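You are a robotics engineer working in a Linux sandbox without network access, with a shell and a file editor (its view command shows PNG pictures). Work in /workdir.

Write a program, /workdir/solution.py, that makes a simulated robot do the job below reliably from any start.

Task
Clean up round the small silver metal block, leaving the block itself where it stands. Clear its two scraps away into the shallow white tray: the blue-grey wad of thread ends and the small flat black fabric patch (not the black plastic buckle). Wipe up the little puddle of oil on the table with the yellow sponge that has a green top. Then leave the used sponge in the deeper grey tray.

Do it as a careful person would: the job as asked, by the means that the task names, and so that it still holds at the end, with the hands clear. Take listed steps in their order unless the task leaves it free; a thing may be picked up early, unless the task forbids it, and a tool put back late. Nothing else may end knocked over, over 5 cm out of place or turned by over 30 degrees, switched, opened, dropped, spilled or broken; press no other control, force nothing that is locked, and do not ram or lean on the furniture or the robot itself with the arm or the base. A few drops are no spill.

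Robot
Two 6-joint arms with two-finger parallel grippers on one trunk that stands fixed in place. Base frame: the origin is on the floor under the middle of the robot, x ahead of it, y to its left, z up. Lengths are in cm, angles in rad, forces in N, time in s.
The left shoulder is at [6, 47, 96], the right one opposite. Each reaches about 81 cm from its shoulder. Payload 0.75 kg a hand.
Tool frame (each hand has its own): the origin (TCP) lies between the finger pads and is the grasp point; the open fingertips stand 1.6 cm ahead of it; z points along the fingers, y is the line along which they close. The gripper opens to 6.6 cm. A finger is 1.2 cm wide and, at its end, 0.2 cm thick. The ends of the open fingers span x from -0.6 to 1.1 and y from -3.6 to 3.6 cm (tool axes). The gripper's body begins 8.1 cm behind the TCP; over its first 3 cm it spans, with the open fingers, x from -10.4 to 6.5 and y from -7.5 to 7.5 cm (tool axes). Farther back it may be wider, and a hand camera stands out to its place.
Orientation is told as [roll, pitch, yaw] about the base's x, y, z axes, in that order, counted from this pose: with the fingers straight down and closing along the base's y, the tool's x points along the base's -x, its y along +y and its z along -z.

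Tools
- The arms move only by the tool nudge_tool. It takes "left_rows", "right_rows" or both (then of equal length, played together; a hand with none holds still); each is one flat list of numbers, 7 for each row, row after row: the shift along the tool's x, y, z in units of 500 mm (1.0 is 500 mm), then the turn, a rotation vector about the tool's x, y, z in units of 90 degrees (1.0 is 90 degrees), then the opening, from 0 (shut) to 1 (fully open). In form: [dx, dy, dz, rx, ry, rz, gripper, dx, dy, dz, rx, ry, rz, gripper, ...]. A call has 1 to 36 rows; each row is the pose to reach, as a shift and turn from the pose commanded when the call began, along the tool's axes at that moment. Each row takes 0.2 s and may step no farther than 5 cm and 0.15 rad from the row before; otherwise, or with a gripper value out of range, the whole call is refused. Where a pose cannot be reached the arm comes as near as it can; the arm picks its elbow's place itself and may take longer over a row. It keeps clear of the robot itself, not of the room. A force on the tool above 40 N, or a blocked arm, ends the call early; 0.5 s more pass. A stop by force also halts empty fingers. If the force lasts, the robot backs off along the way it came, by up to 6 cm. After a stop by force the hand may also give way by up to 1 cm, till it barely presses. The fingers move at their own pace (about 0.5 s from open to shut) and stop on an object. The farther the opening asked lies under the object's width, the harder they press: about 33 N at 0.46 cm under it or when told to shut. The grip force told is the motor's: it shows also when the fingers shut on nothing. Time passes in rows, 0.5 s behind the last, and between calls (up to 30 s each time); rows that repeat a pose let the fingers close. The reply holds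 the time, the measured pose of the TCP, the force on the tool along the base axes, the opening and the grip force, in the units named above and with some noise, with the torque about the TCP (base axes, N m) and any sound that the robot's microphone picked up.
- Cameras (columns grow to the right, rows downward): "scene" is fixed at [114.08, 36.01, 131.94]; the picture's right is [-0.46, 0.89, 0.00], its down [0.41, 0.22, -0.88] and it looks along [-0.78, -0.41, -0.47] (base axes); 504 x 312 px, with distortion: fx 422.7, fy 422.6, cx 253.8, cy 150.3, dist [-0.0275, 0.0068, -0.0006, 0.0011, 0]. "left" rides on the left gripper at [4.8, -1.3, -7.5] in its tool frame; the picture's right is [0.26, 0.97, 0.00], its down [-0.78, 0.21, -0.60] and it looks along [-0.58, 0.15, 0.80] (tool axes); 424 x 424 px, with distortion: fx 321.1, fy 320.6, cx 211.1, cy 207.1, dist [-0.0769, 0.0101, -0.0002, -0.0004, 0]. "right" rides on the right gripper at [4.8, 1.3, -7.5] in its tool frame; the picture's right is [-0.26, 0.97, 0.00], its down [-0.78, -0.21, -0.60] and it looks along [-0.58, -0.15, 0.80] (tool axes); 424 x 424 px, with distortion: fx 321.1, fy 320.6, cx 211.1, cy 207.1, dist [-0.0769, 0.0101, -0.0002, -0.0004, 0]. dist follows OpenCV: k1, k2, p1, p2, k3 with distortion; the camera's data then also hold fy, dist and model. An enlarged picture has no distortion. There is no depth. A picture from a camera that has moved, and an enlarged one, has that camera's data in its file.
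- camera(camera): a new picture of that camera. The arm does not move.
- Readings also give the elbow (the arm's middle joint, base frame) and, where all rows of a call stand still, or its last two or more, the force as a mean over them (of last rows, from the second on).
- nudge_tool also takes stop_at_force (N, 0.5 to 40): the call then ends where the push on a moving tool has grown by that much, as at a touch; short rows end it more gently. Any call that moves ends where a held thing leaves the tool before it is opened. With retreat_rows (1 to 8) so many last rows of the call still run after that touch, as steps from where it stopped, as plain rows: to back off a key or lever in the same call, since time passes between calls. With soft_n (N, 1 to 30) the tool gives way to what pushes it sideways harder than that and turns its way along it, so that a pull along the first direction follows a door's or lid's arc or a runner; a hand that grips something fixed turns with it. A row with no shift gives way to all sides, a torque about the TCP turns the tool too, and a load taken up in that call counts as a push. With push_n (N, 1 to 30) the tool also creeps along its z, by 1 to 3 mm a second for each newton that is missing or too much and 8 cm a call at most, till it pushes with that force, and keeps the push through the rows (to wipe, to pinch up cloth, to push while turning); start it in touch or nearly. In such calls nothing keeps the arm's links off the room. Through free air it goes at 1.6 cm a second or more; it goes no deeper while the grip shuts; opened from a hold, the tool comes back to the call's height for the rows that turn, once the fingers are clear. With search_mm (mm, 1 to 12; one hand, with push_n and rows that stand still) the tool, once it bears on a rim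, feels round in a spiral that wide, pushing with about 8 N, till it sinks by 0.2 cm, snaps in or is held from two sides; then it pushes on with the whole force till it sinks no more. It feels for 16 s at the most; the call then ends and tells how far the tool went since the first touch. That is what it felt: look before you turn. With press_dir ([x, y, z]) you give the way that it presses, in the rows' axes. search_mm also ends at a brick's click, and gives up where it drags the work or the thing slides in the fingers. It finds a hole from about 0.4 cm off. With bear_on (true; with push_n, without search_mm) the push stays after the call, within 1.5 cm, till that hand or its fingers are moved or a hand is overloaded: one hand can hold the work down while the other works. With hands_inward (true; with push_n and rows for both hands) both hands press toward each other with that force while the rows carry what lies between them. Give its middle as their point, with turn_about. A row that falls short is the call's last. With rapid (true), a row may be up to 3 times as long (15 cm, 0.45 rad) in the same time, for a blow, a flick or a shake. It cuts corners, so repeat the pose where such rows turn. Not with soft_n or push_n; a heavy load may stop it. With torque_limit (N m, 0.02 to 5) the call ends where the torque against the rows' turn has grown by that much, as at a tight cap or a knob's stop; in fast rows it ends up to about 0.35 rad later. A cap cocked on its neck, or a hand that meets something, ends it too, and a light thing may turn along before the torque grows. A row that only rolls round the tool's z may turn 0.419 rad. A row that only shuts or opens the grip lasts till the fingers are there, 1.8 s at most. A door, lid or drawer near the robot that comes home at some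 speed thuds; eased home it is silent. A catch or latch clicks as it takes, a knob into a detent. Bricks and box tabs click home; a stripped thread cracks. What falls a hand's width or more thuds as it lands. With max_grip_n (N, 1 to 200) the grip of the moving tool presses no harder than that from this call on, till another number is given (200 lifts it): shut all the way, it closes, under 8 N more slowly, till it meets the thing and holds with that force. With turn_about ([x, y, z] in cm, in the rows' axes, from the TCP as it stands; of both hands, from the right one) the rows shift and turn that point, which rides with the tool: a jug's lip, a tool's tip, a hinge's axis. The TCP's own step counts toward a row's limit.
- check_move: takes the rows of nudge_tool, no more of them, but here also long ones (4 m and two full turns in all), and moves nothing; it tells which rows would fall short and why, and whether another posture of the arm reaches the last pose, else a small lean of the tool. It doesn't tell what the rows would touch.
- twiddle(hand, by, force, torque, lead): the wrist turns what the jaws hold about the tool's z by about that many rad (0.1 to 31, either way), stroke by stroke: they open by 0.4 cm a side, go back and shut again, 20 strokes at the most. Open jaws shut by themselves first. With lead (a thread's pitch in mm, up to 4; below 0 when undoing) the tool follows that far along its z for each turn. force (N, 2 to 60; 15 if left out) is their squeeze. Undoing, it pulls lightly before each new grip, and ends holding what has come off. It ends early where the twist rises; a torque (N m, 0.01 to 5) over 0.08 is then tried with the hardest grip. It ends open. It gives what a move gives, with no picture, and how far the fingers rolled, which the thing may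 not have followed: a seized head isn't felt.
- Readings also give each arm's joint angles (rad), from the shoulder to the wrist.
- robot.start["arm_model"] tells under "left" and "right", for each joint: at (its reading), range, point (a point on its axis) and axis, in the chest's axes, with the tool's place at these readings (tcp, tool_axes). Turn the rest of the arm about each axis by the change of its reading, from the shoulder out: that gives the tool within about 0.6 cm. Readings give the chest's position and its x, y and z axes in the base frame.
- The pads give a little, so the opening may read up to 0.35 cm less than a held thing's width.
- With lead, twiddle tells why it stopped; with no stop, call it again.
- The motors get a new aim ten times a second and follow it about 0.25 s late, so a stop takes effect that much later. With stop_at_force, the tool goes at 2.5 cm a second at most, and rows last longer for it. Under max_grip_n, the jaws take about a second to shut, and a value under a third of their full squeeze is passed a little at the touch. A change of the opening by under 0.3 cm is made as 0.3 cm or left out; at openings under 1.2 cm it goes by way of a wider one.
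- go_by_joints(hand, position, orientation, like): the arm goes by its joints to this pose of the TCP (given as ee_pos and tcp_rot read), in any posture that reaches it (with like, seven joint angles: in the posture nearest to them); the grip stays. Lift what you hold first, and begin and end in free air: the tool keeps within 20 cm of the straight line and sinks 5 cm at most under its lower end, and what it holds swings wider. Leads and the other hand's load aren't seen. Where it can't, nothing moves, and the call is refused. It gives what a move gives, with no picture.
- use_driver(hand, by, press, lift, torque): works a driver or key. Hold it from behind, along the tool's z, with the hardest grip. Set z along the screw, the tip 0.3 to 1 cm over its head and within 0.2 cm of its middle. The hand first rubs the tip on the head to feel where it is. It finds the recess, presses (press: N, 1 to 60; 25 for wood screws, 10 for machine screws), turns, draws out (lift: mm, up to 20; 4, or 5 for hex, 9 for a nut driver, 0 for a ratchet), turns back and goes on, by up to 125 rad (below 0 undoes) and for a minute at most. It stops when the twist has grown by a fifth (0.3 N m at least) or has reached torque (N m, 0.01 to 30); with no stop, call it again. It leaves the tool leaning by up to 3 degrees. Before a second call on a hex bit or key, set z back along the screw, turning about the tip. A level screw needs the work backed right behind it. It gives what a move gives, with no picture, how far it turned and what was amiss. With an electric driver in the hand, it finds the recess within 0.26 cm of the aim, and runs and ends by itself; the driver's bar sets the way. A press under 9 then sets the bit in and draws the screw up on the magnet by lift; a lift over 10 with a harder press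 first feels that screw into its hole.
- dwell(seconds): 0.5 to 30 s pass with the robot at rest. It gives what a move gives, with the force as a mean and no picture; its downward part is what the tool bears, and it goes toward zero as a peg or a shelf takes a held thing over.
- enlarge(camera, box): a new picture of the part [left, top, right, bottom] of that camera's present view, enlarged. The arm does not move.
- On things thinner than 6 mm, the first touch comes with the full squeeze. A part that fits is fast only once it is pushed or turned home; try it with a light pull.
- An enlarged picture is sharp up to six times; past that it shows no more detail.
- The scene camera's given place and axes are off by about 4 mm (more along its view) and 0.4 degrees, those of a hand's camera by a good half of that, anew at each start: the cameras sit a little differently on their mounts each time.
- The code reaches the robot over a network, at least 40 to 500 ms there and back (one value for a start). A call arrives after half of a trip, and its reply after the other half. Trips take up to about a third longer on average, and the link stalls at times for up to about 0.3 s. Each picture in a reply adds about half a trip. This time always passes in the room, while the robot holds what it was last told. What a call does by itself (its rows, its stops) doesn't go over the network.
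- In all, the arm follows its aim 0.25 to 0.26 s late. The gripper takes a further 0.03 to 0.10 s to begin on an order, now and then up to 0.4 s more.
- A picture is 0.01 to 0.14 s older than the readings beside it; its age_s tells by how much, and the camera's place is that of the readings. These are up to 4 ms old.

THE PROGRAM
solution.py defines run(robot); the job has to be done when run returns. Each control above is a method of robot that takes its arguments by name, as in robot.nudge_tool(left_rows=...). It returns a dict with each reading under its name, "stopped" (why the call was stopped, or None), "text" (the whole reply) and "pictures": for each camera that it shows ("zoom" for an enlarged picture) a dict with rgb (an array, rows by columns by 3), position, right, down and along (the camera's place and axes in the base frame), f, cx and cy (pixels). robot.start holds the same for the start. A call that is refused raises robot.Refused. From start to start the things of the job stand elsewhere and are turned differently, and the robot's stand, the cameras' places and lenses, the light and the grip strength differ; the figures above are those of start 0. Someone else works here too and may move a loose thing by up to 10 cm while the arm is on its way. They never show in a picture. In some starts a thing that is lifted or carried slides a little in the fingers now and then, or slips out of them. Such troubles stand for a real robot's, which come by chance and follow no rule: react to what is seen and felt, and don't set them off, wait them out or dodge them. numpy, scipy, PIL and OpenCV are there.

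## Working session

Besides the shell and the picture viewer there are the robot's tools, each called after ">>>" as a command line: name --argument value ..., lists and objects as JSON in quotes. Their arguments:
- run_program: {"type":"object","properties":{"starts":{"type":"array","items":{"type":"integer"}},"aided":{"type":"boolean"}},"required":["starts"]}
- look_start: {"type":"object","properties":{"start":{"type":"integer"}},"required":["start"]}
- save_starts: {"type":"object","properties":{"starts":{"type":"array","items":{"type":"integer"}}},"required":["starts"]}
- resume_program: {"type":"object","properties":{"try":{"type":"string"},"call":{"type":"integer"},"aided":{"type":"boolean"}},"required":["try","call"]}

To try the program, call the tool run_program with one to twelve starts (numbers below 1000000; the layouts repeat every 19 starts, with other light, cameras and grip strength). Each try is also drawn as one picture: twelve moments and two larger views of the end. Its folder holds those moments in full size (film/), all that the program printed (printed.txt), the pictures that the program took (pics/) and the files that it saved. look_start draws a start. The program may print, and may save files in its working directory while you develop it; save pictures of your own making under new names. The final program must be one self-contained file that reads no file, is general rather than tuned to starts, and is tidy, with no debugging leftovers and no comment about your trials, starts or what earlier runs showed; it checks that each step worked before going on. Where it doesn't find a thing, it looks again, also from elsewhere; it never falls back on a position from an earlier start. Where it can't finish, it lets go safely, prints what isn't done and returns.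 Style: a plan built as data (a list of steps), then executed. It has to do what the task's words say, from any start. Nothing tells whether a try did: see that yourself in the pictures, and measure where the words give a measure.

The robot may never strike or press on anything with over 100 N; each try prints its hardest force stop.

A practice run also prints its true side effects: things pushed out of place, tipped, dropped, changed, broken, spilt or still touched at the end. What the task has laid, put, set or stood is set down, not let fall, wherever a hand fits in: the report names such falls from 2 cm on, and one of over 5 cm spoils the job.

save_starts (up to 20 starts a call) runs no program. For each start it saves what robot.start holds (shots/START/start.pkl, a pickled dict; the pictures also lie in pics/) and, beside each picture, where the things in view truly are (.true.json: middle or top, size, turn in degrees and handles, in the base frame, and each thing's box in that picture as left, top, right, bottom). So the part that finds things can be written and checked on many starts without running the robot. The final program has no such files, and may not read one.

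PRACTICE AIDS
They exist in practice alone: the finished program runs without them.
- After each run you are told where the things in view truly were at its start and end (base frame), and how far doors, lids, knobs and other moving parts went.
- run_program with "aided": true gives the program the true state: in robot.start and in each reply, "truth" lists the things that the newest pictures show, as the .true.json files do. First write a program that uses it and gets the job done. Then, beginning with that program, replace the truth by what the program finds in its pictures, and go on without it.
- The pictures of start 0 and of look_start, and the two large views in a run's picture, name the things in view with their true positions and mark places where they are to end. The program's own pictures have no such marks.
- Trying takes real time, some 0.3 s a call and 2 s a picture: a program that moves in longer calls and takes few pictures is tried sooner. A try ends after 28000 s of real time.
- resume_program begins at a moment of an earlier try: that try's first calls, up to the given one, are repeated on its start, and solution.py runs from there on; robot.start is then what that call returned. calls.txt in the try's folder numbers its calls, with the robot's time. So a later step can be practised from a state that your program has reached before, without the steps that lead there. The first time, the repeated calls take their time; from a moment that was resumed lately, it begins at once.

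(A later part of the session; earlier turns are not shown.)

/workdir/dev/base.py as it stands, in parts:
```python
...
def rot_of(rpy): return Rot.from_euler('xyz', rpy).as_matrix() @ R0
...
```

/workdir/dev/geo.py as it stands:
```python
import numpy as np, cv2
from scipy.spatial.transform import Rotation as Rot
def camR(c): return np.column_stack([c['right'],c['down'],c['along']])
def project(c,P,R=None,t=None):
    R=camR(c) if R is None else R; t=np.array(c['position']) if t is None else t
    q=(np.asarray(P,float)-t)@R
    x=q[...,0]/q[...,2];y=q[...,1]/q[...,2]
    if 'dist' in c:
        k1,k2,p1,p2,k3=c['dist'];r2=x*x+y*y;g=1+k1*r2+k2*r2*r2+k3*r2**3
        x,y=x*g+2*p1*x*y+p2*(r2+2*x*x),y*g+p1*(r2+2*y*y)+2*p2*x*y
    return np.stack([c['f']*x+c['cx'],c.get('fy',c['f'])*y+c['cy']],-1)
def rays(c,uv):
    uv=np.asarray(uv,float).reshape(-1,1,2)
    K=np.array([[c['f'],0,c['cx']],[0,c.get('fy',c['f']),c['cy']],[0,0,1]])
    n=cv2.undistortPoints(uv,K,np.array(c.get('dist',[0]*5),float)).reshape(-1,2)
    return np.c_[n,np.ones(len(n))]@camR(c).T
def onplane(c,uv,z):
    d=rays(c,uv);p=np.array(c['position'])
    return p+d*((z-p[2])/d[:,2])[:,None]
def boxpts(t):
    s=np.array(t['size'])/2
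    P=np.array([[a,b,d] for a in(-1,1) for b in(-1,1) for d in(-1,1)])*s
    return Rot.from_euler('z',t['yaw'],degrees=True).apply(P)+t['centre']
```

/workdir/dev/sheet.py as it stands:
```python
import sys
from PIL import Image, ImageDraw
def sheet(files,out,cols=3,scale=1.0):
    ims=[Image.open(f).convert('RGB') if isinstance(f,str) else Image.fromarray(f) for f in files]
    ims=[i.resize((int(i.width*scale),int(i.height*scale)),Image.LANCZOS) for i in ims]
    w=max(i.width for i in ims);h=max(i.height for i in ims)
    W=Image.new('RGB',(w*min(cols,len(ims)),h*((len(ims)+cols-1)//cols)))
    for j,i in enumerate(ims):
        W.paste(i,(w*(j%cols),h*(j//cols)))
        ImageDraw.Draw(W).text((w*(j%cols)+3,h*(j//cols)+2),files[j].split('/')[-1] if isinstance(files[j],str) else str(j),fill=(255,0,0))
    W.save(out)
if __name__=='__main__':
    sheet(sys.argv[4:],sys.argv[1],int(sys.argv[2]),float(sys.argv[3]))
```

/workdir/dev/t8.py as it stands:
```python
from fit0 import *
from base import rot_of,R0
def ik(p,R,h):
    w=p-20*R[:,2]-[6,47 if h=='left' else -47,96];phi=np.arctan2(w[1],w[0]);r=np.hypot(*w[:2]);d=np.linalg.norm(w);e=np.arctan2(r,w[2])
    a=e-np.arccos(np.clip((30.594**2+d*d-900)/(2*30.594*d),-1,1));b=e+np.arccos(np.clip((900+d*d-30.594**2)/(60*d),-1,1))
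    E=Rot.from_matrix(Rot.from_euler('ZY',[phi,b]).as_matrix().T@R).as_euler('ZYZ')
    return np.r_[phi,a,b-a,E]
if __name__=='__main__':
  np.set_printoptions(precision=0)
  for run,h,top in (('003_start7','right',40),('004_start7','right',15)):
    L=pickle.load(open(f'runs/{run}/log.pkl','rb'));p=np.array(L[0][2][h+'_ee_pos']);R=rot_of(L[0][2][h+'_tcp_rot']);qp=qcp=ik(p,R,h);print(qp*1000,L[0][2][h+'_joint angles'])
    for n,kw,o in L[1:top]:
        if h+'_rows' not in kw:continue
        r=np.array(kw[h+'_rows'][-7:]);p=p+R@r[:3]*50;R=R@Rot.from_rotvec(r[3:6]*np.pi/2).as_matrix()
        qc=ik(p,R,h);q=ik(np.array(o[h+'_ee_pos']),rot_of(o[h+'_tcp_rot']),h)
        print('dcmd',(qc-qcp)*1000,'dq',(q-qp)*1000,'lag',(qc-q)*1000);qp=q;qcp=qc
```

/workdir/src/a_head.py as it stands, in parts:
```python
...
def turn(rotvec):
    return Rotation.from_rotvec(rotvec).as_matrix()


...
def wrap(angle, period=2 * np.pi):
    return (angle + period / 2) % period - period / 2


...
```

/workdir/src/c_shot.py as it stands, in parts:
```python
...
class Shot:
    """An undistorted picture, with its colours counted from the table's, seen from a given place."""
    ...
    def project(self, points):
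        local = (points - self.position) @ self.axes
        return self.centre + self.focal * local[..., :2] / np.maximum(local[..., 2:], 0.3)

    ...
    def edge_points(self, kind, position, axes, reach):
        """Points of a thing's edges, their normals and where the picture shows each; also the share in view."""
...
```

View /workdir/pics/a.png

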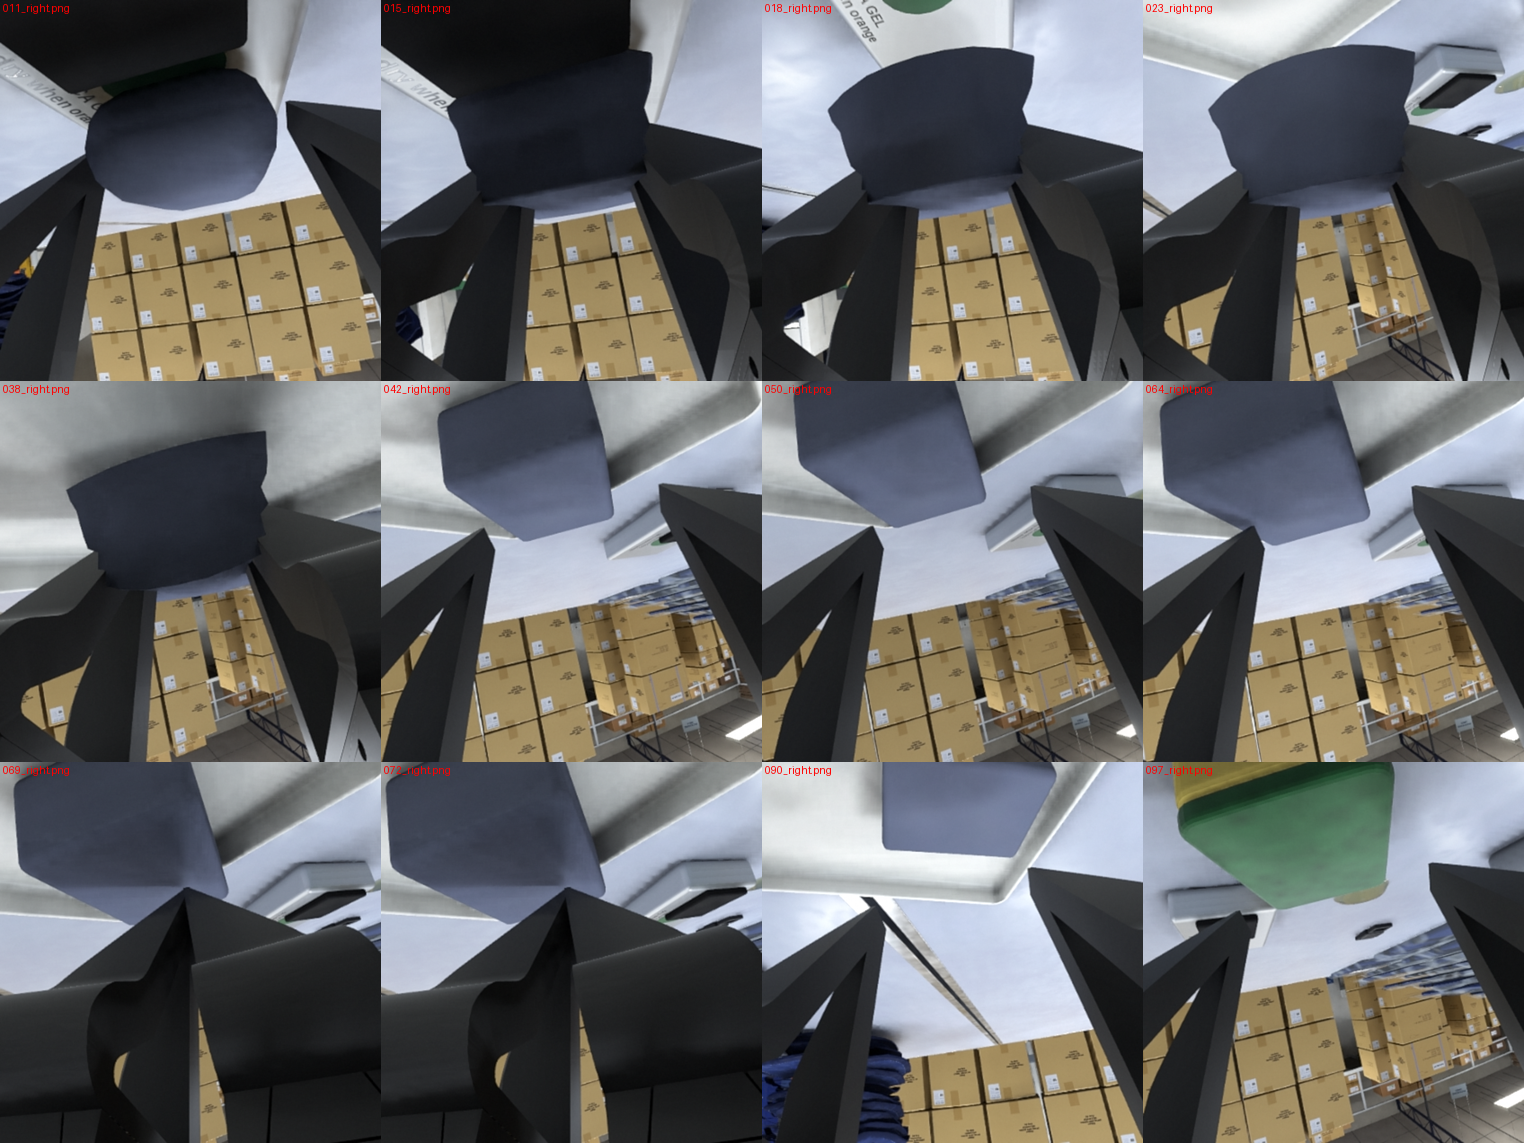

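```bash
cd /workdir && cat > dev/t12.py <<'EOF'
from t8 import *
import matplotlib; matplotlib.use('Agg')
EOF
python3 -c "import matplotlib; print(matplotlib.__version__)"; cat > dev/t12.py <<'EOF'
from t8 import *
np.set_printoptions(precision=2,suppress=True,linewidth=220)
d=pickle.load(open('shots/0/start.pkl','rb'))
print(d['arm_model']['right']['range'], d['arm_model']['right']['point'], d['arm_model']['right'].keys())
print([ (pickle.load(open(f'shots/{i}/start.pkl','rb'))['chest position']) for i in range(0,39,4)])
rows=[]
for run in ('002_start0','003_start0','003_start7','004_start7'):
  L=pickle.load(open(f'runs/{run}/log.pkl','rb'))
  for h in ('right','left'):
    p=np.array(L[0][2][h+'_ee_pos']);R=rot_of(L[0][2][h+'_tcp_rot']);qp=ik(p,R,h)
    for n,kw,o in L[1:]:
        if h+'_rows' not in kw:continue
        if o['stopped'] or any('reach' in k for k in o): print(run,h,'break');break
        r=np.array(kw[h+'_rows'][-7:]);p=p+R@r[:3]*50;R=R@Rot.from_rotvec(r[3:6]*np.pi/2).as_matrix()
        qc=ik(p,R,h);pr=np.array(o[h+'_ee_pos']);q=ik(pr,rot_of(o[h+'_tcp_rot']),h)
        rows.append((run,h,q,q-qp,wrap(qc-q) if 0 else (qc-q+np.pi)%(2*np.pi)-np.pi,pr));qp=q
for j in range(6):
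  for run in ('002_start0','003_start0','003_start7','004_start7'):
   for h in('right','left'):
    s=''
    for sg in(1,-1):
      S=[r for r in rows if r[0]==run and r[1]==h and sg*r[3][j]>0.004 and r[2][4]>0.3]
      if len(S)<2: continue
      l=np.array([r[4][j] for r in S])*1000
      s+=f' dir{sg:+d} n{len(S):2d} med {np.median(l):6.1f} [{l.min():6.1f},{l.max():6.1f}]'
    if s: print(j,run,h,s)
print()
for r in sorted([r for r in rows if abs(r[3][1])>.004],key=lambda r:(r[0],r[1],np.sign(r[3][1]),r[2][1])):
    q=r[2];print(r[0],r[1][0],int(np.sign(r[3][1])),'a %.2f b %.2f'%(q[1],q[1]+q[2]),'lag %.1f'%(r[4][1]*1000),'dq %.0f'%(r[3][1]*1000),end=' | \n' if 0 else '\n')
EOF
python3 dev/t12.py | head -170
```

```text
[[-3.05433, 3.05433], [-1.81514, 1.22173], [0.0, 0.0], [0.03491, 3.10669], [-3.05433, 3.05433], [-1.8326, 2.19911], [-3.05433, 3.05433]] [[6.0, -47.0, -4.81], [6.0, -47.0, 0.0], [6.0, -47.0, 0.0], [11.74, -40.21, 29.26], [24.39, -25.27, 33.35], [30.71, -17.79, 35.4], [30.62, -17.88, 24.93]] dict_keys(['at', 'range', 'point', 'axis', 'slides', 'tcp', 'tool_axes'])
[[-0.01, -0.0, 96.0], [-0.01, 0.01, 96.0], [-0.01, 0.01, 96.01], [-0.0, -0.01, 96.0], [0.0, 0.01, 96.0], [-0.01, 0.01, 96.0], [0.01, 0.02, 96.01], [-0.0, 0.01, 96.0], [-0.01, 0.01, 96.01], [-0.01, -0.01, 96.0]]
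002_start0 right break
004_start7 right break
0 003_start0 right  dir+1 n 6 med    2.8 [   1.0,   3.9] dir-1 n 8 med   -1.0 [  -3.3,   1.1]
0 003_start0 left  dir+1 n 4 med    2.4 [  -1.9,   2.5] dir-1 n 3 med   -2.7 [  -2.8,  -2.3]
0 003_start7 right  dir+1 n 6 med    1.6 [   0.5,   5.0] dir-1 n 8 med   -0.9 [  -5.0,   3.2]
0 003_start7 left  dir+1 n 5 med    3.0 [   1.7,   3.5] dir-1 n 4 med   -2.4 [  -3.9,   1.8]
0 004_start7 right  dir-1 n 2 med   -2.7 [  -3.3,  -2.2]
1 003_start0 right  dir+1 n14 med    4.7 [   0.8,  13.2] dir-1 n 7 med  -29.6 [ -35.7,   2.5]
1 003_start0 left  dir+1 n 7 med   12.1 [   2.7,  13.8] dir-1 n 5 med  -27.0 [ -29.2, -24.4]
1 003_start7 right  dir+1 n13 med    7.4 [  -3.4,  13.5] dir-1 n 7 med  -29.4 [ -35.1,  -8.0]
1 003_start7 left  dir+1 n 9 med   11.9 [   5.7,  23.0] dir-1 n 5 med  -25.5 [ -32.3, -21.8]
1 004_start7 right  dir+1 n 4 med   -5.5 [  -9.2,   4.8]
2 003_start0 right  dir+1 n14 med   10.8 [   1.9,  18.2] dir-1 n11 med   -3.3 [ -14.6,   4.3]
2 003_start0 left  dir+1 n 9 med    6.7 [   5.1,  14.8] dir-1 n 5 med  -11.2 [ -18.1,  -1.3]
2 003_start7 right  dir+1 n13 med    8.6 [   1.0,  12.9] dir-1 n11 med   -5.3 [ -14.5,   7.2]
2 003_start7 left  dir+1 n10 med    5.4 [  -1.4,  15.1] dir-1 n 6 med  -10.0 [ -29.2,   1.9]
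2 004_start7 right  dir+1 n 5 med   21.5 [  14.8,  28.6] dir-1 n 3 med    9.2 [  -2.6,  17.1]
3 003_start0 right  dir+1 n10 med   -3.6 [  -8.8,   0.2] dir-1 n10 med   -6.7 [ -12.2,  -4.1]
3 003_start0 left  dir+1 n 6 med   -1.1 [ -10.9,   4.7] dir-1 n 3 med    4.2 [  -6.3,   4.7]
3 003_start7 right  dir+1 n 9 med   -2.6 [  -5.2,   3.1] dir-1 n 9 med   -5.7 [ -10.6,  -2.2]
3 003_start7 left  dir+1 n 8 med    2.5 [  -3.8,  14.9] dir-1 n 4 med    1.6 [  -3.1,   6.7]
3 004_start7 right  dir+1 n 3 med  -12.2 [ -14.0, -10.6] dir-1 n 3 med  -14.5 [ -18.2, -14.0]
4 003_start0 right  dir+1 n 7 med   -0.8 [  -4.2,   5.7] dir-1 n14 med   -5.0 [ -11.9,   9.1]
4 003_start0 left  dir+1 n 6 med    2.7 [  -3.1,  12.4] dir-1 n 7 med   -6.0 [ -12.8,  -3.8]
4 003_start7 right  dir+1 n 9 med    0.2 [  -8.8,   5.0] dir-1 n13 med   -4.5 [  -9.9,   4.2]
4 003_start7 left  dir+1 n 6 med    4.8 [  -2.3,  17.7] dir-1 n 9 med   -3.1 [ -11.2,   1.8]
4 004_start7 right  dir-1 n 4 med  -12.8 [ -20.5,  -8.8]
5 003_start0 right  dir+1 n13 med    4.6 [  -0.9,   8.8] dir-1 n12 med   -1.8 [  -7.0,   4.8]
5 003_start0 left  dir+1 n 5 med    1.2 [  -0.1,   5.4] dir-1 n 8 med   -3.9 [  -5.9,  11.9]
5 003_start7 right  dir+1 n12 med    2.8 [  -1.6,   8.1] dir-1 n12 med   -0.6 [  -8.6,   5.3]
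5 003_start7 left  dir+1 n 6 med    3.9 [  -2.3,  10.6] dir-1 n 8 med   -2.4 [ -18.2,   7.0]
5 004_start7 right  dir+1 n 4 med   11.3 [  10.3,  16.7] dir-1 n 3 med    9.3 [   7.1,  15.3]

003_start0 l -1 a 0.45 b 1.76 lag -25.7 dq -22
003_start0 l -1 a 0.47 b 1.79 lag -24.4 dq -313
003_start0 l -1 a 0.60 b 1.97 lag -27.0 dq -77
003_start0 l -1 a 0.68 b 1.78 lag -28.4 dq -28
003_start0 l -1 a 0.70 b 1.81 lag -29.2 dq -51
003_start0 l 1 a 0.61 b 1.40 lag 12.0 dq 162
003_start0 l 1 a 0.62 b 2.05 lag 13.1 dq 20
003_start0 l 1 a 0.64 b 1.42 lag 4.4 dq 226
003_start0 l 1 a 0.64 b 1.42 lag 13.8 dq 30
003_start0 l 1 a 0.66 b 2.09 lag 13.4 dq 39
003_start0 l 1 a 0.76 b 1.58 lag 2.7 dq 118
003_start0 l 1 a 0.78 b 1.88 lag 12.1 dq 120
003_start0 r -1 a -0.02 b 1.52 lag -11.2 dq -458
003_start0 r -1 a 0.44 b 1.53 lag -21.1 dq -76
003_start0 r -1 a 0.52 b 1.97 lag -30.3 dq -31
003_start0 r -1 a 0.55 b 2.00 lag -29.6 dq -378
003_start0 r -1 a 0.73 b 1.68 lag 2.5 dq -4
003_start0 r -1 a 0.78 b 1.89 lag -35.7 dq -37
003_start0 r -1 a 0.81 b 1.92 lag -34.0 dq -247
003_start0 r 1 a 0.45 b 1.51 lag 9.5 dq 151
003_start0 r 1 a 0.46 b 1.52 lag 8.0 dq 11
003_start0 r 1 a 0.72 b 1.55 lag 13.2 dq 266
003_start0 r 1 a 0.73 b 1.53 lag 6.1 dq 12
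003_start0 r 1 a 0.75 b 1.72 lag 9.4 dq 21
003_start0 r 1 a 0.89 b 1.70 lag 3.0 dq 133
003_start0 r 1 a 0.89 b 1.75 lag 2.1 dq 109
003_start0 r 1 a 0.90 b 1.77 lag 1.8 dq 14
003_start0 r 1 a 0.91 b 1.80 lag 2.5 dq 4
003_start0 r 1 a 0.93 b 1.77 lag 3.4 dq 38
003_start0 r 1 a 0.97 b 1.86 lag 6.9 dq 67
003_start0 r 1 a 0.98 b 1.87 lag 3.2 dq 8
003_start0 r 1 a 1.03 b 1.81 lag 0.8 dq 53
003_start0 r 1 a 1.06 b 1.83 lag 6.1 dq 28
003_start7 l -1 a 0.44 b 1.76 lag -21.8 dq -30
003_start7 l -1 a 0.47 b 1.79 lag -25.5 dq -308
003_start7 l -1 a 0.59 b 1.98 lag -22.5 dq -80
003_start7 l -1 a 0.67 b 1.78 lag -29.3 dq -40
003_start7 l -1 a 0.71 b 1.81 lag -32.3 dq -42
003_start7 l 1 a 0.61 b 1.40 lag 5.7 dq 170
003_start7 l 1 a 0.62 b 1.42 lag 19.3 dq 125
003_start7 l 1 a 0.63 b 2.05 lag 12.0 dq 40
003_start7 l 1 a 0.64 b 1.42 lag 23.0 dq 16
003_start7 l 1 a 0.64 b 1.42 lag 7.3 dq 28
003_start7 l 1 a 0.66 b 2.10 lag 9.2 dq 29
003_start7 l 1 a 0.76 b 1.56 lag 12.1 dq 116
003_start7 l 1 a 0.78 b 1.87 lag 11.9 dq 114
003_start7 l 1 a 0.78 b 1.85 lag 9.4 dq 4
003_start7 r -1 a -0.02 b 1.52 lag -8.0 dq -12
003_start7 r -1 a -0.01 b 1.53 lag -11.4 dq -452
003_start7 r -1 a 0.44 b 1.52 lag -16.6 dq -74
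003_start7 r -1 a 0.52 b 1.97 lag -29.4 dq -36
003_start7 r -1 a 0.55 b 2.00 lag -30.3 dq -374
003_start7 r -1 a 0.77 b 1.89 lag -32.6 dq -35
003_start7 r -1 a 0.81 b 1.93 lag -35.1 dq -269
003_start7 r 1 a 0.45 b 1.52 lag 7.5 dq 182
003_start7 r 1 a 0.45 b 1.52 lag 8.3 dq 7
003_start7 r 1 a 0.73 b 1.53 lag 13.5 dq 271
003_start7 r 1 a 0.73 b 1.53 lag 10.4 dq 6
003_start7 r 1 a 0.75 b 1.72 lag 9.7 dq 16
003_start7 r 1 a 0.88 b 1.69 lag 7.4 dq 130
003_start7 r 1 a 0.89 b 1.74 lag 5.5 dq 115
003_start7 r 1 a 0.91 b 1.78 lag 3.3 dq 25
003_start7 r 1 a 0.93 b 1.77 lag 6.7 dq 37
003_start7 r 1 a 0.97 b 1.86 lag 5.0 dq 64
003_start7 r 1 a 0.98 b 1.87 lag 2.6 dq 7
003_start7 r 1 a 1.02 b 1.81 lag 7.4 dq 36
003_start7 r 1 a 1.08 b 1.82 lag -3.4 dq 58
004_start7 r -1 a 0.43 b 2.30 lag -27.0 dq -687
004_start7 r -1 a 1.11 b 1.76 lag -51.5 dq -124
004_start7 r 1 a 0.55 b 2.45 lag 3.5 dq 124
004_start7 r 1 a 0.57 b 2.48 lag 3.2 dq 18
004_start7 r 1 a 0.57 b 2.49 lag 5.4 dq 7
004_start7 r 1 a 0.59 b 2.50 lag 4.2 dq 11
004_start7 r 1 a 0.60 b 2.51 lag 4.1 dq 10
004_start7 r 1 a 0.60 b 2.52 lag 6.7 dq 7
004_start7 r 1 a 0.61 b 2.53 lag 8.6 dq 8
004_start7 r 1 a 0.62 b 2.54 lag 8.2 dq 10
004_start7 r 1 a 0.63 b 2.54 lag 13.0 dq 5
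004_start7 r 1 a 0.63 b 2.55 lag 17.2 dq 6
004_start7 r 1 a 0.81 b 1.80 lag 4.8 dq 541
004_start7 r 1 a 1.18 b 1.75 lag -3.2 dq 372
004_start7 r 1 a 1.19 b 1.76 lag -7.7 dq 8
004_start7 r 1 a 1.24 b 1.81 lag -9.2 dq 46Traceback (most recent call last):
  File "<string>", line 1, in <module>
    import matplotlib; print(matplotlib.__version__)
    ^^^^^^^^^^^^^^^^^
ModuleNotFoundError: No module named 'matplotlib'
```

```bash
cd /workdir && cat > dev/t12.py <<'EOF'
from t8 import *
np.set_printoptions(precision=2,suppress=True,linewidth=220)
for hyp in 'abcd':
  rows=[]
  for run in ('002_start0','003_start0','003_start7','004_start7'):
    L=pickle.load(open(f'runs/{run}/log.pkl','rb'))
    for h in ('right','left'):
      p=np.array(L[0][2][h+'_ee_pos']);R=rot_of(L[0][2][h+'_tcp_rot']);qp=ik(p,R,h);Rm=R
      for n,kw,o in L[1:]:
        if h+'_rows' not in kw:continue
        if o['stopped'] or any('reach' in k for k in o): break
        r=np.array(kw[h+'_rows'][-7:])
        p=p+(R if hyp in 'ac' else Rm)@r[:3]*50
        R=R@Rot.from_rotvec(r[3:6]*np.pi/2).as_matrix() if hyp in 'ad' else Rot.from_rotvec(Rm@r[3:6]*np.pi/2).as_matrix()@R
        qc=ik(p,R,h);pr=np.array(o[h+'_ee_pos']);Rm=rot_of(o[h+'_tcp_rot']);q=ik(pr,Rm,h)
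        rows.append((run,h,q,q-qp,(qc-q+np.pi)%(2*np.pi)-np.pi,pr));qp=q
  out=[]
  for j in range(6):
    S=[r for r in rows if abs(r[3][j])>0.004 and r[2][4]>0.3]
    sg=np.array([np.sign(r[3][j]) for r in S]);l=np.array([r[4][j] for r in S])*1000
    g=np.array([np.sin(r[2][1]) if j==1 else np.sin(r[2][1]+r[2][2]) for r in S])
    A=np.c_[np.ones(len(S)),sg,g,sg*g] if j in(1,2) else np.c_[np.ones(len(S)),sg]
    x=np.linalg.lstsq(A,l,rcond=None)[0];print(hyp,j,x,'rms %.1f'%np.std(l-A@x))
EOF
python3 dev/t12.py; python3 - <<'EOF'
import pickle
L=pickle.load(open('/workdir/runs/004_start7/log.pkl','rb'))
print(L[3][2]['text']);print(L[34][2]['text'])
print(open('/workdir/runs/004_start7/calls.txt').read()[:600])
EOF
```

```text
a 0 [0.39 1.84] rms 1.7
a 1 [  9.24  18.67 -30.78   1.04] rms 5.8
a 2 [-26.57   7.47  29.13   0.06] rms 7.1
a 3 [-3.65  1.89] rms 6.1
a 4 [-1.97  3.3 ] rms 5.5
a 5 [1.62 2.72] rms 5.5
b 0 [1.   1.13] rms 5.2
b 1 [ 19.25  15.17 -42.77   6.97] rms 7.9
b 2 [ 161.58 -103.45 -167.72  114.06] rms 13.6
b 3 [-0.28 -1.  ] rms 17.6
b 4 [2.09 5.3 ] rms 10.8
b 5 [-3.04  1.9 ] rms 12.5
c 0 [1.6  1.09] rms 6.7
c 1 [  7.5   19.39 -27.01   1.24] rms 7.1
c 2 [ 14.16   5.75 -15.7    2.21] rms 8.7
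c 3 [-0.29 -1.14] rms 16.3
c 4 [2.33 4.66] rms 8.5
c 5 [-2.63  1.98] rms 10.6
d 0 [0.57 1.85] rms 2.2
d 1 [ 19.68  16.77 -46.05   3.64] rms 6.6
d 2 [ 125.49 -110.9  -125.61  120.58] rms 13.3
d 3 [-4.65  2.17] rms 7.3
d 4 [-2.42  4.  ] rms 8.2
d 5 [2.94 3.04] rms 7.0
time_s: 6.5
left_ee_pos: [33.3, 12.05, 102.1]
left_tcp_rot: [0.012, 0.007, -0.002]
left_wrist_force: [-1.0, 1.1, -1.2]
left_ft_torque: [-0.26, -0.05, 0.01]
left_grip_width: 6.6
left_gripper_force: 0.0
left_joint angles: [0.909, 0.302, 0.0, 1.295, -0.002, 1.557, 0.906]
left_elbow: [15.0, 35.49, 122.89]
right_ee_pos: [63.48, -8.51, 87.77]
right_tcp_rot: [0.063, -0.782, -0.067]
right_wrist_force: [10.4, 9.9, 2.8]
right_ft_torque: [-0.2, 0.33, -0.25]
right_grip_width: 6.6
right_gripper_force: 0.1
right_joint angles: [0.721, 0.986, 0.0, 0.773, -0.651, 0.845, 1.066]
right_elbow: [27.32, -28.29, 107.6]
right joints allow a turn about the tool's z of: [1.92, -4.014]
chest position: [0.03, -0.0, 95.99]
chest axes: [[1.0, 0.0, 0.0], [0.0, 1.0, 0.0], [0.0, 0.0, 1.0]]
time_s: 51.5
left_ee_pos: [33.27, 12.07, 102.1]
left_tcp_rot: [0.014, 0.007, -0.003]
left_wrist_force: [0.2, 0.1, -0.1]
left_ft_torque: [-0.04, -0.02, 0.01]
left_grip_width: 6.6
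left_gripper_force: 0.1
left_joint angles: [0.909, 0.304, 0.0, 1.295, -0.003, 1.56, 0.906]
left_elbow: [15.0, 35.49, 122.89]
right_ee_pos: [48.73, -25.44, 85.92]
right_tcp_rot: [0.065, -0.743, 0.435]
right_wrist_force: [8.5, 4.5, -6.3]
right_ft_torque: [0.18, 0.0, 0.05]
right_grip_width: 6.09
right_gripper_force: 0.1
right_joint angles: [0.443, 0.293, 0.0, 2.119, 1.806, 0.061, -1.803]
right_elbow: [18.99, -40.8, 123.0]
right hand out of reach, approached as far as the arm can: row 3 (row 3: the arm can't take that pose from this posture; short by 0.7 cm and 0.0 rad)
right joints allow a turn about the tool's z of: [4.887, -1.571]
chest position: [0.03, -0.0, 95.99]
chest axes: [[1.0, 0.0, 0.0], [0.0, 1.0, 0.0], [0.0, 0.0, 1.0]]
1 3.1 s nudge_tool
2 5.2 s nudge_tool
3 6.5 s nudge_tool
4 7.9 s nudge_tool
5 9.2 s nudge_tool
6 10.6 s nudge_tool
7 11.9 s nudge_tool
8 13.2 s nudge_tool
9 13.7 s camera
10 14.5 s enlarge
11 19.1 s nudge_tool
12 19.5 s camera
13 20.1 s enlarge
14 22.1 s nudge_tool
15 22.6 s camera
16 23.2 s enlarge
17 28.4 s nudge_tool
18 29.9 s nudge_tool
19 30.4 s camera
20 31.0 s enlarge
21 33.3 s nudge_tool
22 34.6 s nudge_tool
23 36.1 s nudge_tool
24 37.7 s nudge_tool
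25 39.3 s nudge_tool
26 40.8 s nudge_tool
27 42.4 s nudge_tool
28 43.9 s nudge_tool
29 45.5 s nudge_tool
30 47.0 s nudge_tool
31 47.5 s ca
```

```bash
cd /workdir && python3 dev/sheet.py pics/a.png 2 1.2 runs/004_start7/pics/0{12,39,92,98}_zoom.png; python3 - <<'EOF'
import pickle,numpy as np
for i in range(0,19):
    d=pickle.load(open(f'/workdir/shots/{i}/start.pkl','rb'));print(i,d['pictures']['scene']['position'].round(0),round(d['pictures']['scene']['f']),[round(d['pictures']['left'][k],1) for k in ('f','cx','cy')],d['left_ee_pos'],d['right_ee_pos'])
EOF
```

```text
0 [114.  36. 132.] 423 [321.1, 211.1, 207.1] [32.36, 14.46, 102.08] [30.55, -17.95, 111.42]
1 [111.  60. 113.] 400 [321.1, 211.1, 207.1] [31.95, 15.31, 102.08] [31.16, -16.87, 107.25]
2 [ 97.  61. 123.] 372 [321.1, 211.1, 207.1] [34.13, 9.36, 102.06] [31.68, -15.93, 106.34]
3 [ 87.  74. 121.] 356 [321.1, 211.1, 207.1] [33.41, 11.76, 102.0] [26.8, -11.15, 106.89]
4 [ 80.  72. 127.] 355 [321.1, 211.1, 207.1] [34.17, 9.27, 102.07] [31.3, -73.34, 108.24]
5 [127. -17. 131.] 423 [321.1, 211.1, 207.1] [32.62, 13.84, 106.27] [36.98, -19.59, 102.15]
6 [ 95.  64. 116.] 370 [321.1, 211.1, 207.1] [31.85, 15.55, 102.16] [31.67, -15.9, 109.46]
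7 [120.  22. 131.] 423 [321.1, 211.1, 207.1] [33.31, 12.04, 102.09] [30.14, -18.62, 111.46]
8 [ 93. -76. 132.] 386 [321.1, 211.1, 207.1] [34.85, 6.32, 101.98] [28.93, -20.45, 111.68]
9 [130.  26. 115.] 423 [321.1, 211.1, 207.1] [27.18, 10.06, 107.07] [31.3, -16.6, 106.15]
10 [ 87.  71. 132.] 346 [321.1, 211.1, 207.1] [32.34, 14.53, 105.89] [32.3, -72.04, 100.94]
11 [ 38.  78. 129.] 381 [321.1, 211.1, 207.1] [26.72, 11.39, 108.5] [31.25, -16.64, 109.98]
12 [ 57. -97. 113.] 419 [321.1, 211.1, 207.1] [27.52, 9.31, 105.78] [34.01, -24.42, 108.26]
13 [ 78. -79. 127.] 386 [321.1, 211.1, 207.1] [37.16, 19.25, 102.09] [32.65, -13.72, 102.05]
14 [115. -47. 132.] 423 [321.1, 211.1, 207.1] [27.2, 10.14, 107.6] [28.96, -20.38, 113.56]
15 [ 49.  80. 134.] 318 [321.1, 211.1, 207.1] [26.88, 11.0, 108.26] [31.32, -16.63, 108.82]
16 [ 51. -86. 125.] 352 [321.1, 211.1, 207.1] [33.86, 10.42, 102.02] [32.24, -14.7, 104.97]
17 [115.  57. 119.] 423 [321.1, 211.1, 207.1] [27.85, 8.31, 108.23] [31.5, -16.25, 110.1]
18 [ 99.  58. 125.] 390 [321.1, 211.1, 207.1] [27.83, 8.26, 105.95] [31.01, -17.1, 111.27]
```

View /workdir/pics/a.png

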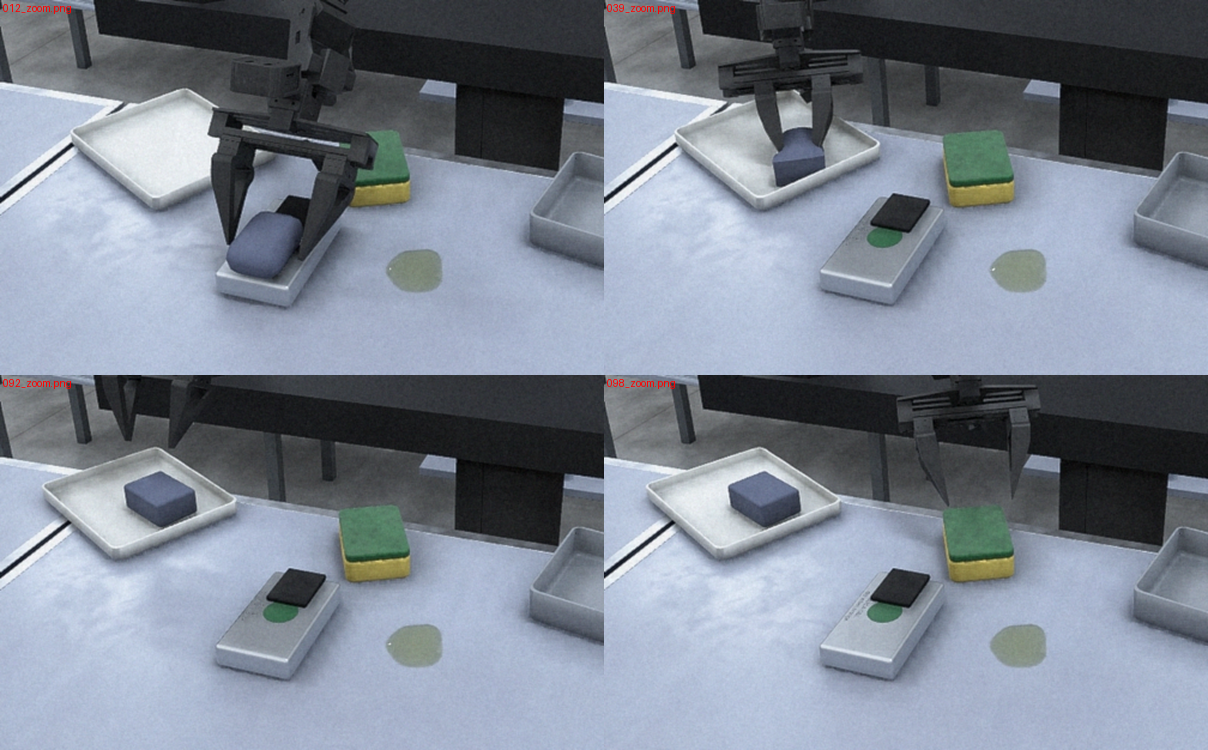

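```bash
cd /workdir && cat > dev/t13.py <<'EOF'
import sys,json,pickle,time
exec(''.join(open(f'/workdir/src/{n}.py').read() for n in('a_head','b_things','c_shot')))
from fit0 import camR
from base import rot_of
from sheet import sheet
from scipy.optimize import least_squares
np.set_printoptions(precision=3,suppress=True,linewidth=200)
S={};M={}
for h in('right','left'):
    acc=[];ms=[]
    for i in range(39):
        d=pickle.load(open(f'shots/{i}/start.pkl','rb'));c=d['pictures'][h]
        K=np.array([[c['f'],0,c['cx']],[0,c['fy'],c['cy']],[0,0,1]]);g=cv2.undistort(c['rgb'],K,c['dist']).max(2)
        acc.append(g)
        R=rot_of(d[h+'_tcp_rot']);p=np.array(d[h+'_ee_pos'])
        ms.append(np.r_[(c['position']-p)@R,Rotation.from_matrix(R.T@camR(c)).as_rotvec()])
    ms=np.array(ms);print(h,ms.mean(0),ms.std(0),c['position'],c['right'])
    S[h]=Shot(c,h,ms.mean(0)[:3],turn(ms.mean(0)[3:]));M[h]=np.array(acc)
s=S['right'];m=np.array([1,-1,1])
def tri(a,b): 
    r=least_squares(lambda p:np.r_[s.project(p*m)-a,s.project(p)-b],[0,3.4,1.6]);return r.x,r.fun
print(tri([102,163],[320,108]),tri([114,185],[321,140]))
def dl(u,a,b):
    a=np.array(a,float);t=np.array(b)-a;return np.cross(t/np.linalg.norm(t),u-a)
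for z in(-1,-3):
  print(least_squares(lambda p:[dl(s.project(np.r_[p,z]*m),[102,163],[0,217]),dl(s.project(np.r_[p,z]),[320,108],[423,114])],[1,4]).x,
      least_squares(lambda p:[dl(s.project(np.r_[p,z]*m),[114,185],[80,347]),dl(s.project(np.r_[p,z]),[321,140],[423,330])],[1,4]).x)
sheet([cv2.cvtColor(np.uint8(np.clip(2*x,0,255)),cv2.COLOR_GRAY2RGB) for h in M for x in (np.median(M[h],0),M[h][0]*1.,M[h][5]*1.)],'pics/a.png',3,1)
EOF
python3 dev/t13.py 2>&1 | grep -v -i deprec
```

```text
  a=np.array(a,float);t=np.array(b)-a;return np.cross(t/np.linalg.norm(t),u-a)
right [ 4.758  1.26  -7.434 -0.448 -0.582  1.76 ] [0.065 0.074 0.017 0.001 0.001 0.001] [ 25.65 -16.82 115.92] [ 0.256  0.967 -0.01 ]
left [ 4.768 -1.262 -7.479 -0.544 -0.418  1.264] [0.031 0.027 0.016 0.001 0.001 0.001] [ 22.3    9.27 116.36] [-0.254  0.967  0.014]
(array([0.73 , 3.523, 1.918]), array([-0.12 , -0.485,  0.108,  0.436])) (array([-0.148,  3.438,  1.733]), array([ 0.393,  1.683, -0.355, -1.521]))
[1.267 5.036] [-0.945  3.611]
[1.698 5.853] [-1.623  3.781]
```

View /workdir/pics/a.png

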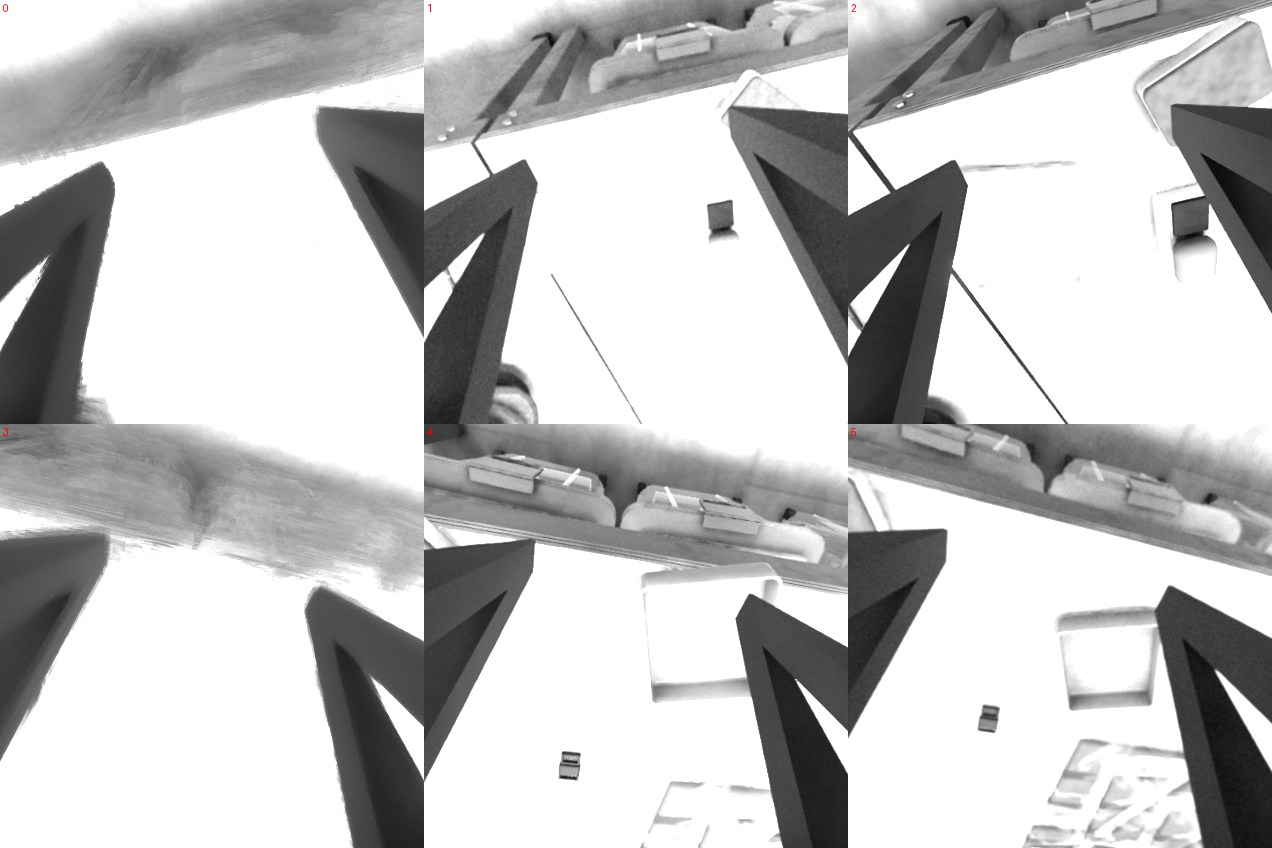

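```bash
cd /workdir && cat > dev/t14.py <<'EOF'
from fit0 import *
from base import rot_of
np.set_printoptions(precision=3,suppress=True,linewidth=200)
for run in('003_start7','003_start0','004_start7'):
  L=pickle.load(open(f'runs/{run}/log.pkl','rb'))
  for h in('right','left'):
    ms=[]
    for n,kw,o in L:
        if 'left_ee_pos' in o:last=o
        c=o.get('pictures',{}).get(h)
        if c is not None:
            R=rot_of(last[h+'_tcp_rot']);p=np.array(last[h+'_ee_pos'])
            ms.append(np.r_[(c['position']-p)@R,Rot.from_matrix(R.T@camR(c)).as_rotvec()])
    ms=np.array(ms);print(run,h,len(ms),ms[0],ms[1:].mean(0) if len(ms)>1 else'',ms[1:].std(0) if len(ms)>1 else'')
print({k:(v if k!='rgb' else v.shape) for k,v in L[0][2]['pictures']['right'].items()})
print([{k:(v if k!='rgb' else v.shape) for k,v in o['pictures']['zoom'].items()} for n,kw,o in L if n=='enlarge'][0])
print(L[0][2]['pictures']['scene'].keys())
EOF
python3 dev/t14.py 2>&1 | grep -v Warn; cat dev/geo.py
```

```text
003_start7 right 16 [ 4.679  1.257 -7.416 -0.449 -0.583  1.759] [ 4.716  1.24  -7.414 -0.448 -0.582  1.76 ] [0.035 0.033 0.027 0.001 0.001 0.   ]
003_start7 left 10 [ 4.74  -1.227 -7.461 -0.544 -0.418  1.264] [ 4.778 -1.234 -7.475 -0.544 -0.418  1.265] [0.019 0.017 0.009 0.001 0.001 0.   ]
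003_start0 right 16 [ 4.659  1.282 -7.429 -0.448 -0.58   1.759] [ 4.707  1.306 -7.4   -0.449 -0.581  1.759] [0.037 0.025 0.02  0.001 0.001 0.001]
003_start0 left 10 [ 4.803 -1.249 -7.48  -0.546 -0.417  1.263] [ 4.809 -1.251 -7.479 -0.544 -0.417  1.264] [0.026 0.022 0.028 0.001 0.    0.001]
004_start7 right 13 [ 4.679  1.257 -7.416 -0.449 -0.583  1.759] [ 4.76   1.209 -7.418 -0.448 -0.582  1.759] [0.029 0.034 0.014 0.001 0.002 0.003]
004_start7 left 1 [ 4.74  -1.227 -7.461 -0.544 -0.418  1.264]  
{'position': array([ 25.51, -17.32, 118.9 ]), 'right': array([ 0.254,  0.967, -0.009]), 'down': array([ 0.78 , -0.2  ,  0.593]), 'along': array([ 0.572, -0.158, -0.805]), 'f': 321.1, 'cx': 211.1, 'cy': 207.1, 'fy': 320.6, 'dist': array([-0.077,  0.01 , -0.   , -0.   ,  0.   ]), 'model': 'radial', 'age_s': 0.015, 'rgb': (424, 424, 3)}
{'position': array([119.61,  21.98, 130.59]), 'right': array([-0.288,  0.958,  0.   ]), 'down': array([ 0.415,  0.125, -0.901]), 'along': array([-0.863, -0.26 , -0.433]), 'f': 727.0, 'cx': 354.6, 'cy': 52.2, 'age_s': 0.115, 'rgb': (313, 504, 3)}
dict_keys(['position', 'right', 'down', 'along', 'f', 'cx', 'cy', 'fy', 'dist', 'model', 'age_s', 'rgb'])
import numpy as np, cv2
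from scipy.spatial.transform import Rotation as Rot
def camR(c): return np.column_stack([c['right'],c['down'],c['along']])
def project(c,P,R=None,t=None):
    R=camR(c) if R is None else R; t=np.array(c['position']) if t is None else t
    q=(np.asarray(P,float)-t)@R
    x=q[...,0]/q[...,2];y=q[...,1]/q[...,2]
    if 'dist' in c:
        k1,k2,p1,p2,k3=c['dist'];r2=x*x+y*y;g=1+k1*r2+k2*r2*r2+k3*r2**3
        x,y=x*g+2*p1*x*y+p2*(r2+2*x*x),y*g+p1*(r2+2*y*y)+2*p2*x*y
    return np.stack([c['f']*x+c['cx'],c.get('fy',c['f'])*y+c['cy']],-1)
def rays(c,uv):
    uv=np.asarray(uv,float).reshape(-1,1,2)
    K=np.array([[c['f'],0,c['cx']],[0,c.get('fy',c['f']),c['cy']],[0,0,1]])
    n=cv2.undistortPoints(uv,K,np.array(c.get('dist',[0]*5),float)).reshape(-1,2)
    return np.c_[n,np.ones(len(n))]@camR(c).T
def onplane(c,uv,z):
    d=rays(c,uv);p=np.array(c['position'])
    return p+d*((z-p[2])/d[:,2])[:,None]
def boxpts(t):
    s=np.array(t['size'])/2
    P=np.array([[a,b,d] for a in(-1,1) for b in(-1,1) for d in(-1,1)])*s
    return Rot.from_euler('z',t['yaw'],degrees=True).apply(P)+t['centre']
```

```bash
cd /workdir && cat > dev/t15.py <<'EOF'
import sys,json,pickle,time
exec(''.join(open(f'/workdir/src/{n}.py').read() for n in('a_head','b_things','c_shot')))
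from fit0 import camR
from base import rot_of
from sheet import sheet
from scipy.optimize import least_squares
np.set_printoptions(precision=3,suppress=True,linewidth=200)
P=np.array([(0.73,3.52,1.92),(-0.15,3.44,1.73),(2.13,6.67,-5),(-2.3,3.95,-5)])
def kind(P): return Kind((1,1,1),P,[Edge(P*[1,s,1],(-.3,-.3,-.3),0) for s in(1,-1)],'black',P,(),0.03)
shots=[]
for h in('right','left'):
    for i in range(39):
        d=pickle.load(open(f'shots/{i}/start.pkl','rb'));c=d['pictures'][h]
        R=rot_of(d[h+'_tcp_rot']);p=np.array(d[h+'_ee_pos'])
        s=Shot(c,h,c['position'],camR(c));s.position=(c['position']-p)@R;s.axes=R.T@camR(c);shots.append(s)
for it in range(3):
    k=kind(P);F=[s.fit(k,np.zeros(4)) for s in shots];O=np.array([f.offset for f in F])
    for h,sl in(('right',slice(0,39)),('left',slice(39,78))): print(h,np.median(O[sl],0),O[sl].std(0))
    print(np.sqrt(np.diag(F[0].covariance)),np.percentile([f.quality for f in F],[0,10,50,90]),np.median([f.seen for f in F]))
    # refit the model to the edge points
    data=[]
    for s,f in zip(shots,F):
        X,N,V,_,_=s.edge_points(k,f.offset[:3],turn(f.offset[3:]),3.)
        loc=(X-f.offset[:3])@turn(f.offset[3:]);sg=np.sign(loc[:,1]);loc[:,1]*=sg
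        segs=[(0,1),(0,2),(1,3)];D=[]
        for a,b in segs:
            t=(loc-P[a])@(P[b]-P[a])/np.sum((P[b]-P[a])**2);D.append((np.linalg.norm(P[a]+t[:,None]*(P[b]-P[a])-loc,axis=1),t))
        j=np.argmin([d[0] for d in D],0);t=np.choose(j,[d[1] for d in D]);ok=np.min([d[0] for d in D],0)<.01
        data.append((s,f,np.array(segs)[j][ok],t[ok],sg[ok],N[ok],V[ok]))
    def res(x):
        Q=x[:12].reshape(4,3);r=[]
        for n,(s,f,ab,t,sg,N,V) in enumerate(data):
            L=Q[ab[:,0]]*(1-t[:,None])+Q[ab[:,1]]*t[:,None];L[:,1]*=sg
            o=f.offset-x[12:].reshape(2,6)[n//39]
            r.append(np.sum((s.project(L@turn(o[3:]).T+o[:3])-V)*N,1))
        return np.r_[np.concatenate(r),(Q-P).ravel()*3,((x[12:].reshape(2,6)-[O[:39].mean(0),O[39:].mean(0)])*[100,100,100,1000,1000,1000]).ravel()]
    r=least_squares(res,np.r_[P.ravel(),np.zeros(12)],loss='soft_l1',max_nfev=12);P=r.x[:12].reshape(4,3);print(P.round(2).tolist(),np.median(abs(r.fun)))
ims=[]
for s,f in list(zip(shots,F))[::13]:
    im=np.uint8(np.clip(s.rgb*200,0,255));X,N,V,_,_=s.edge_points(k,f.offset[:3],turn(f.offset[3:]),3.)
    for u in s.project(X): cv2.circle(im,tuple(u.round().astype(int).tolist()),1,(255,0,0),-1)
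    ims.append(im)
sheet(ims,'pics/a.png',3,1)
EOF
python3 dev/t15.py
```

```text
right [-0.133 -0.061  0.488  0.008  0.001  0.005] [0.222 0.158 0.232 0.005 0.003 0.01 ]
left [-0.115  0.056  0.528 -0.006  0.001 -0.003] [0.198 0.134 0.218 0.005 0.002 0.015]
[0.04  0.031 0.11  0.011 0.016 0.009] [0.642 0.768 0.867 0.918] 0.3854166666666667
[[0.76, 3.45, 2.1], [-0.25, 3.41, 1.97], [2.14, 6.72, -4.96], [-2.54, 3.99, -4.9]] 0.13313074124263802
right [-0.013 -0.059  0.014  0.004 -0.     0.001] [0.219 0.155 0.231 0.003 0.003 0.003]
left [-0.008  0.051  0.049 -0.002  0.    -0.001] [0.204 0.146 0.219 0.008 0.002 0.021]
[0.037 0.031 0.105 0.012 0.017 0.01 ] [0.728 0.819 0.938 1.   ] 0.3125
[[0.74, 3.46, 2.14], [-0.28, 3.41, 2.02], [2.23, 6.45, -5.02], [-2.57, 4.0, -4.88]] 0.08716306416582426
right [ 0.004 -0.064 -0.021  0.004 -0.    -0.   ] [0.219 0.155 0.231 0.003 0.003 0.004]
left [ 0.005  0.054  0.02  -0.002  0.     0.001] [0.203 0.147 0.22  0.008 0.002 0.021]
[0.037 0.031 0.104 0.012 0.016 0.01 ] [0.727 0.819 0.937 1.   ] 0.3125
[[0.73, 3.46, 2.15], [-0.28, 3.41, 2.02], [2.27, 6.32, -5.06], [-2.57, 3.99, -4.88]] 0.0801695417502127
```

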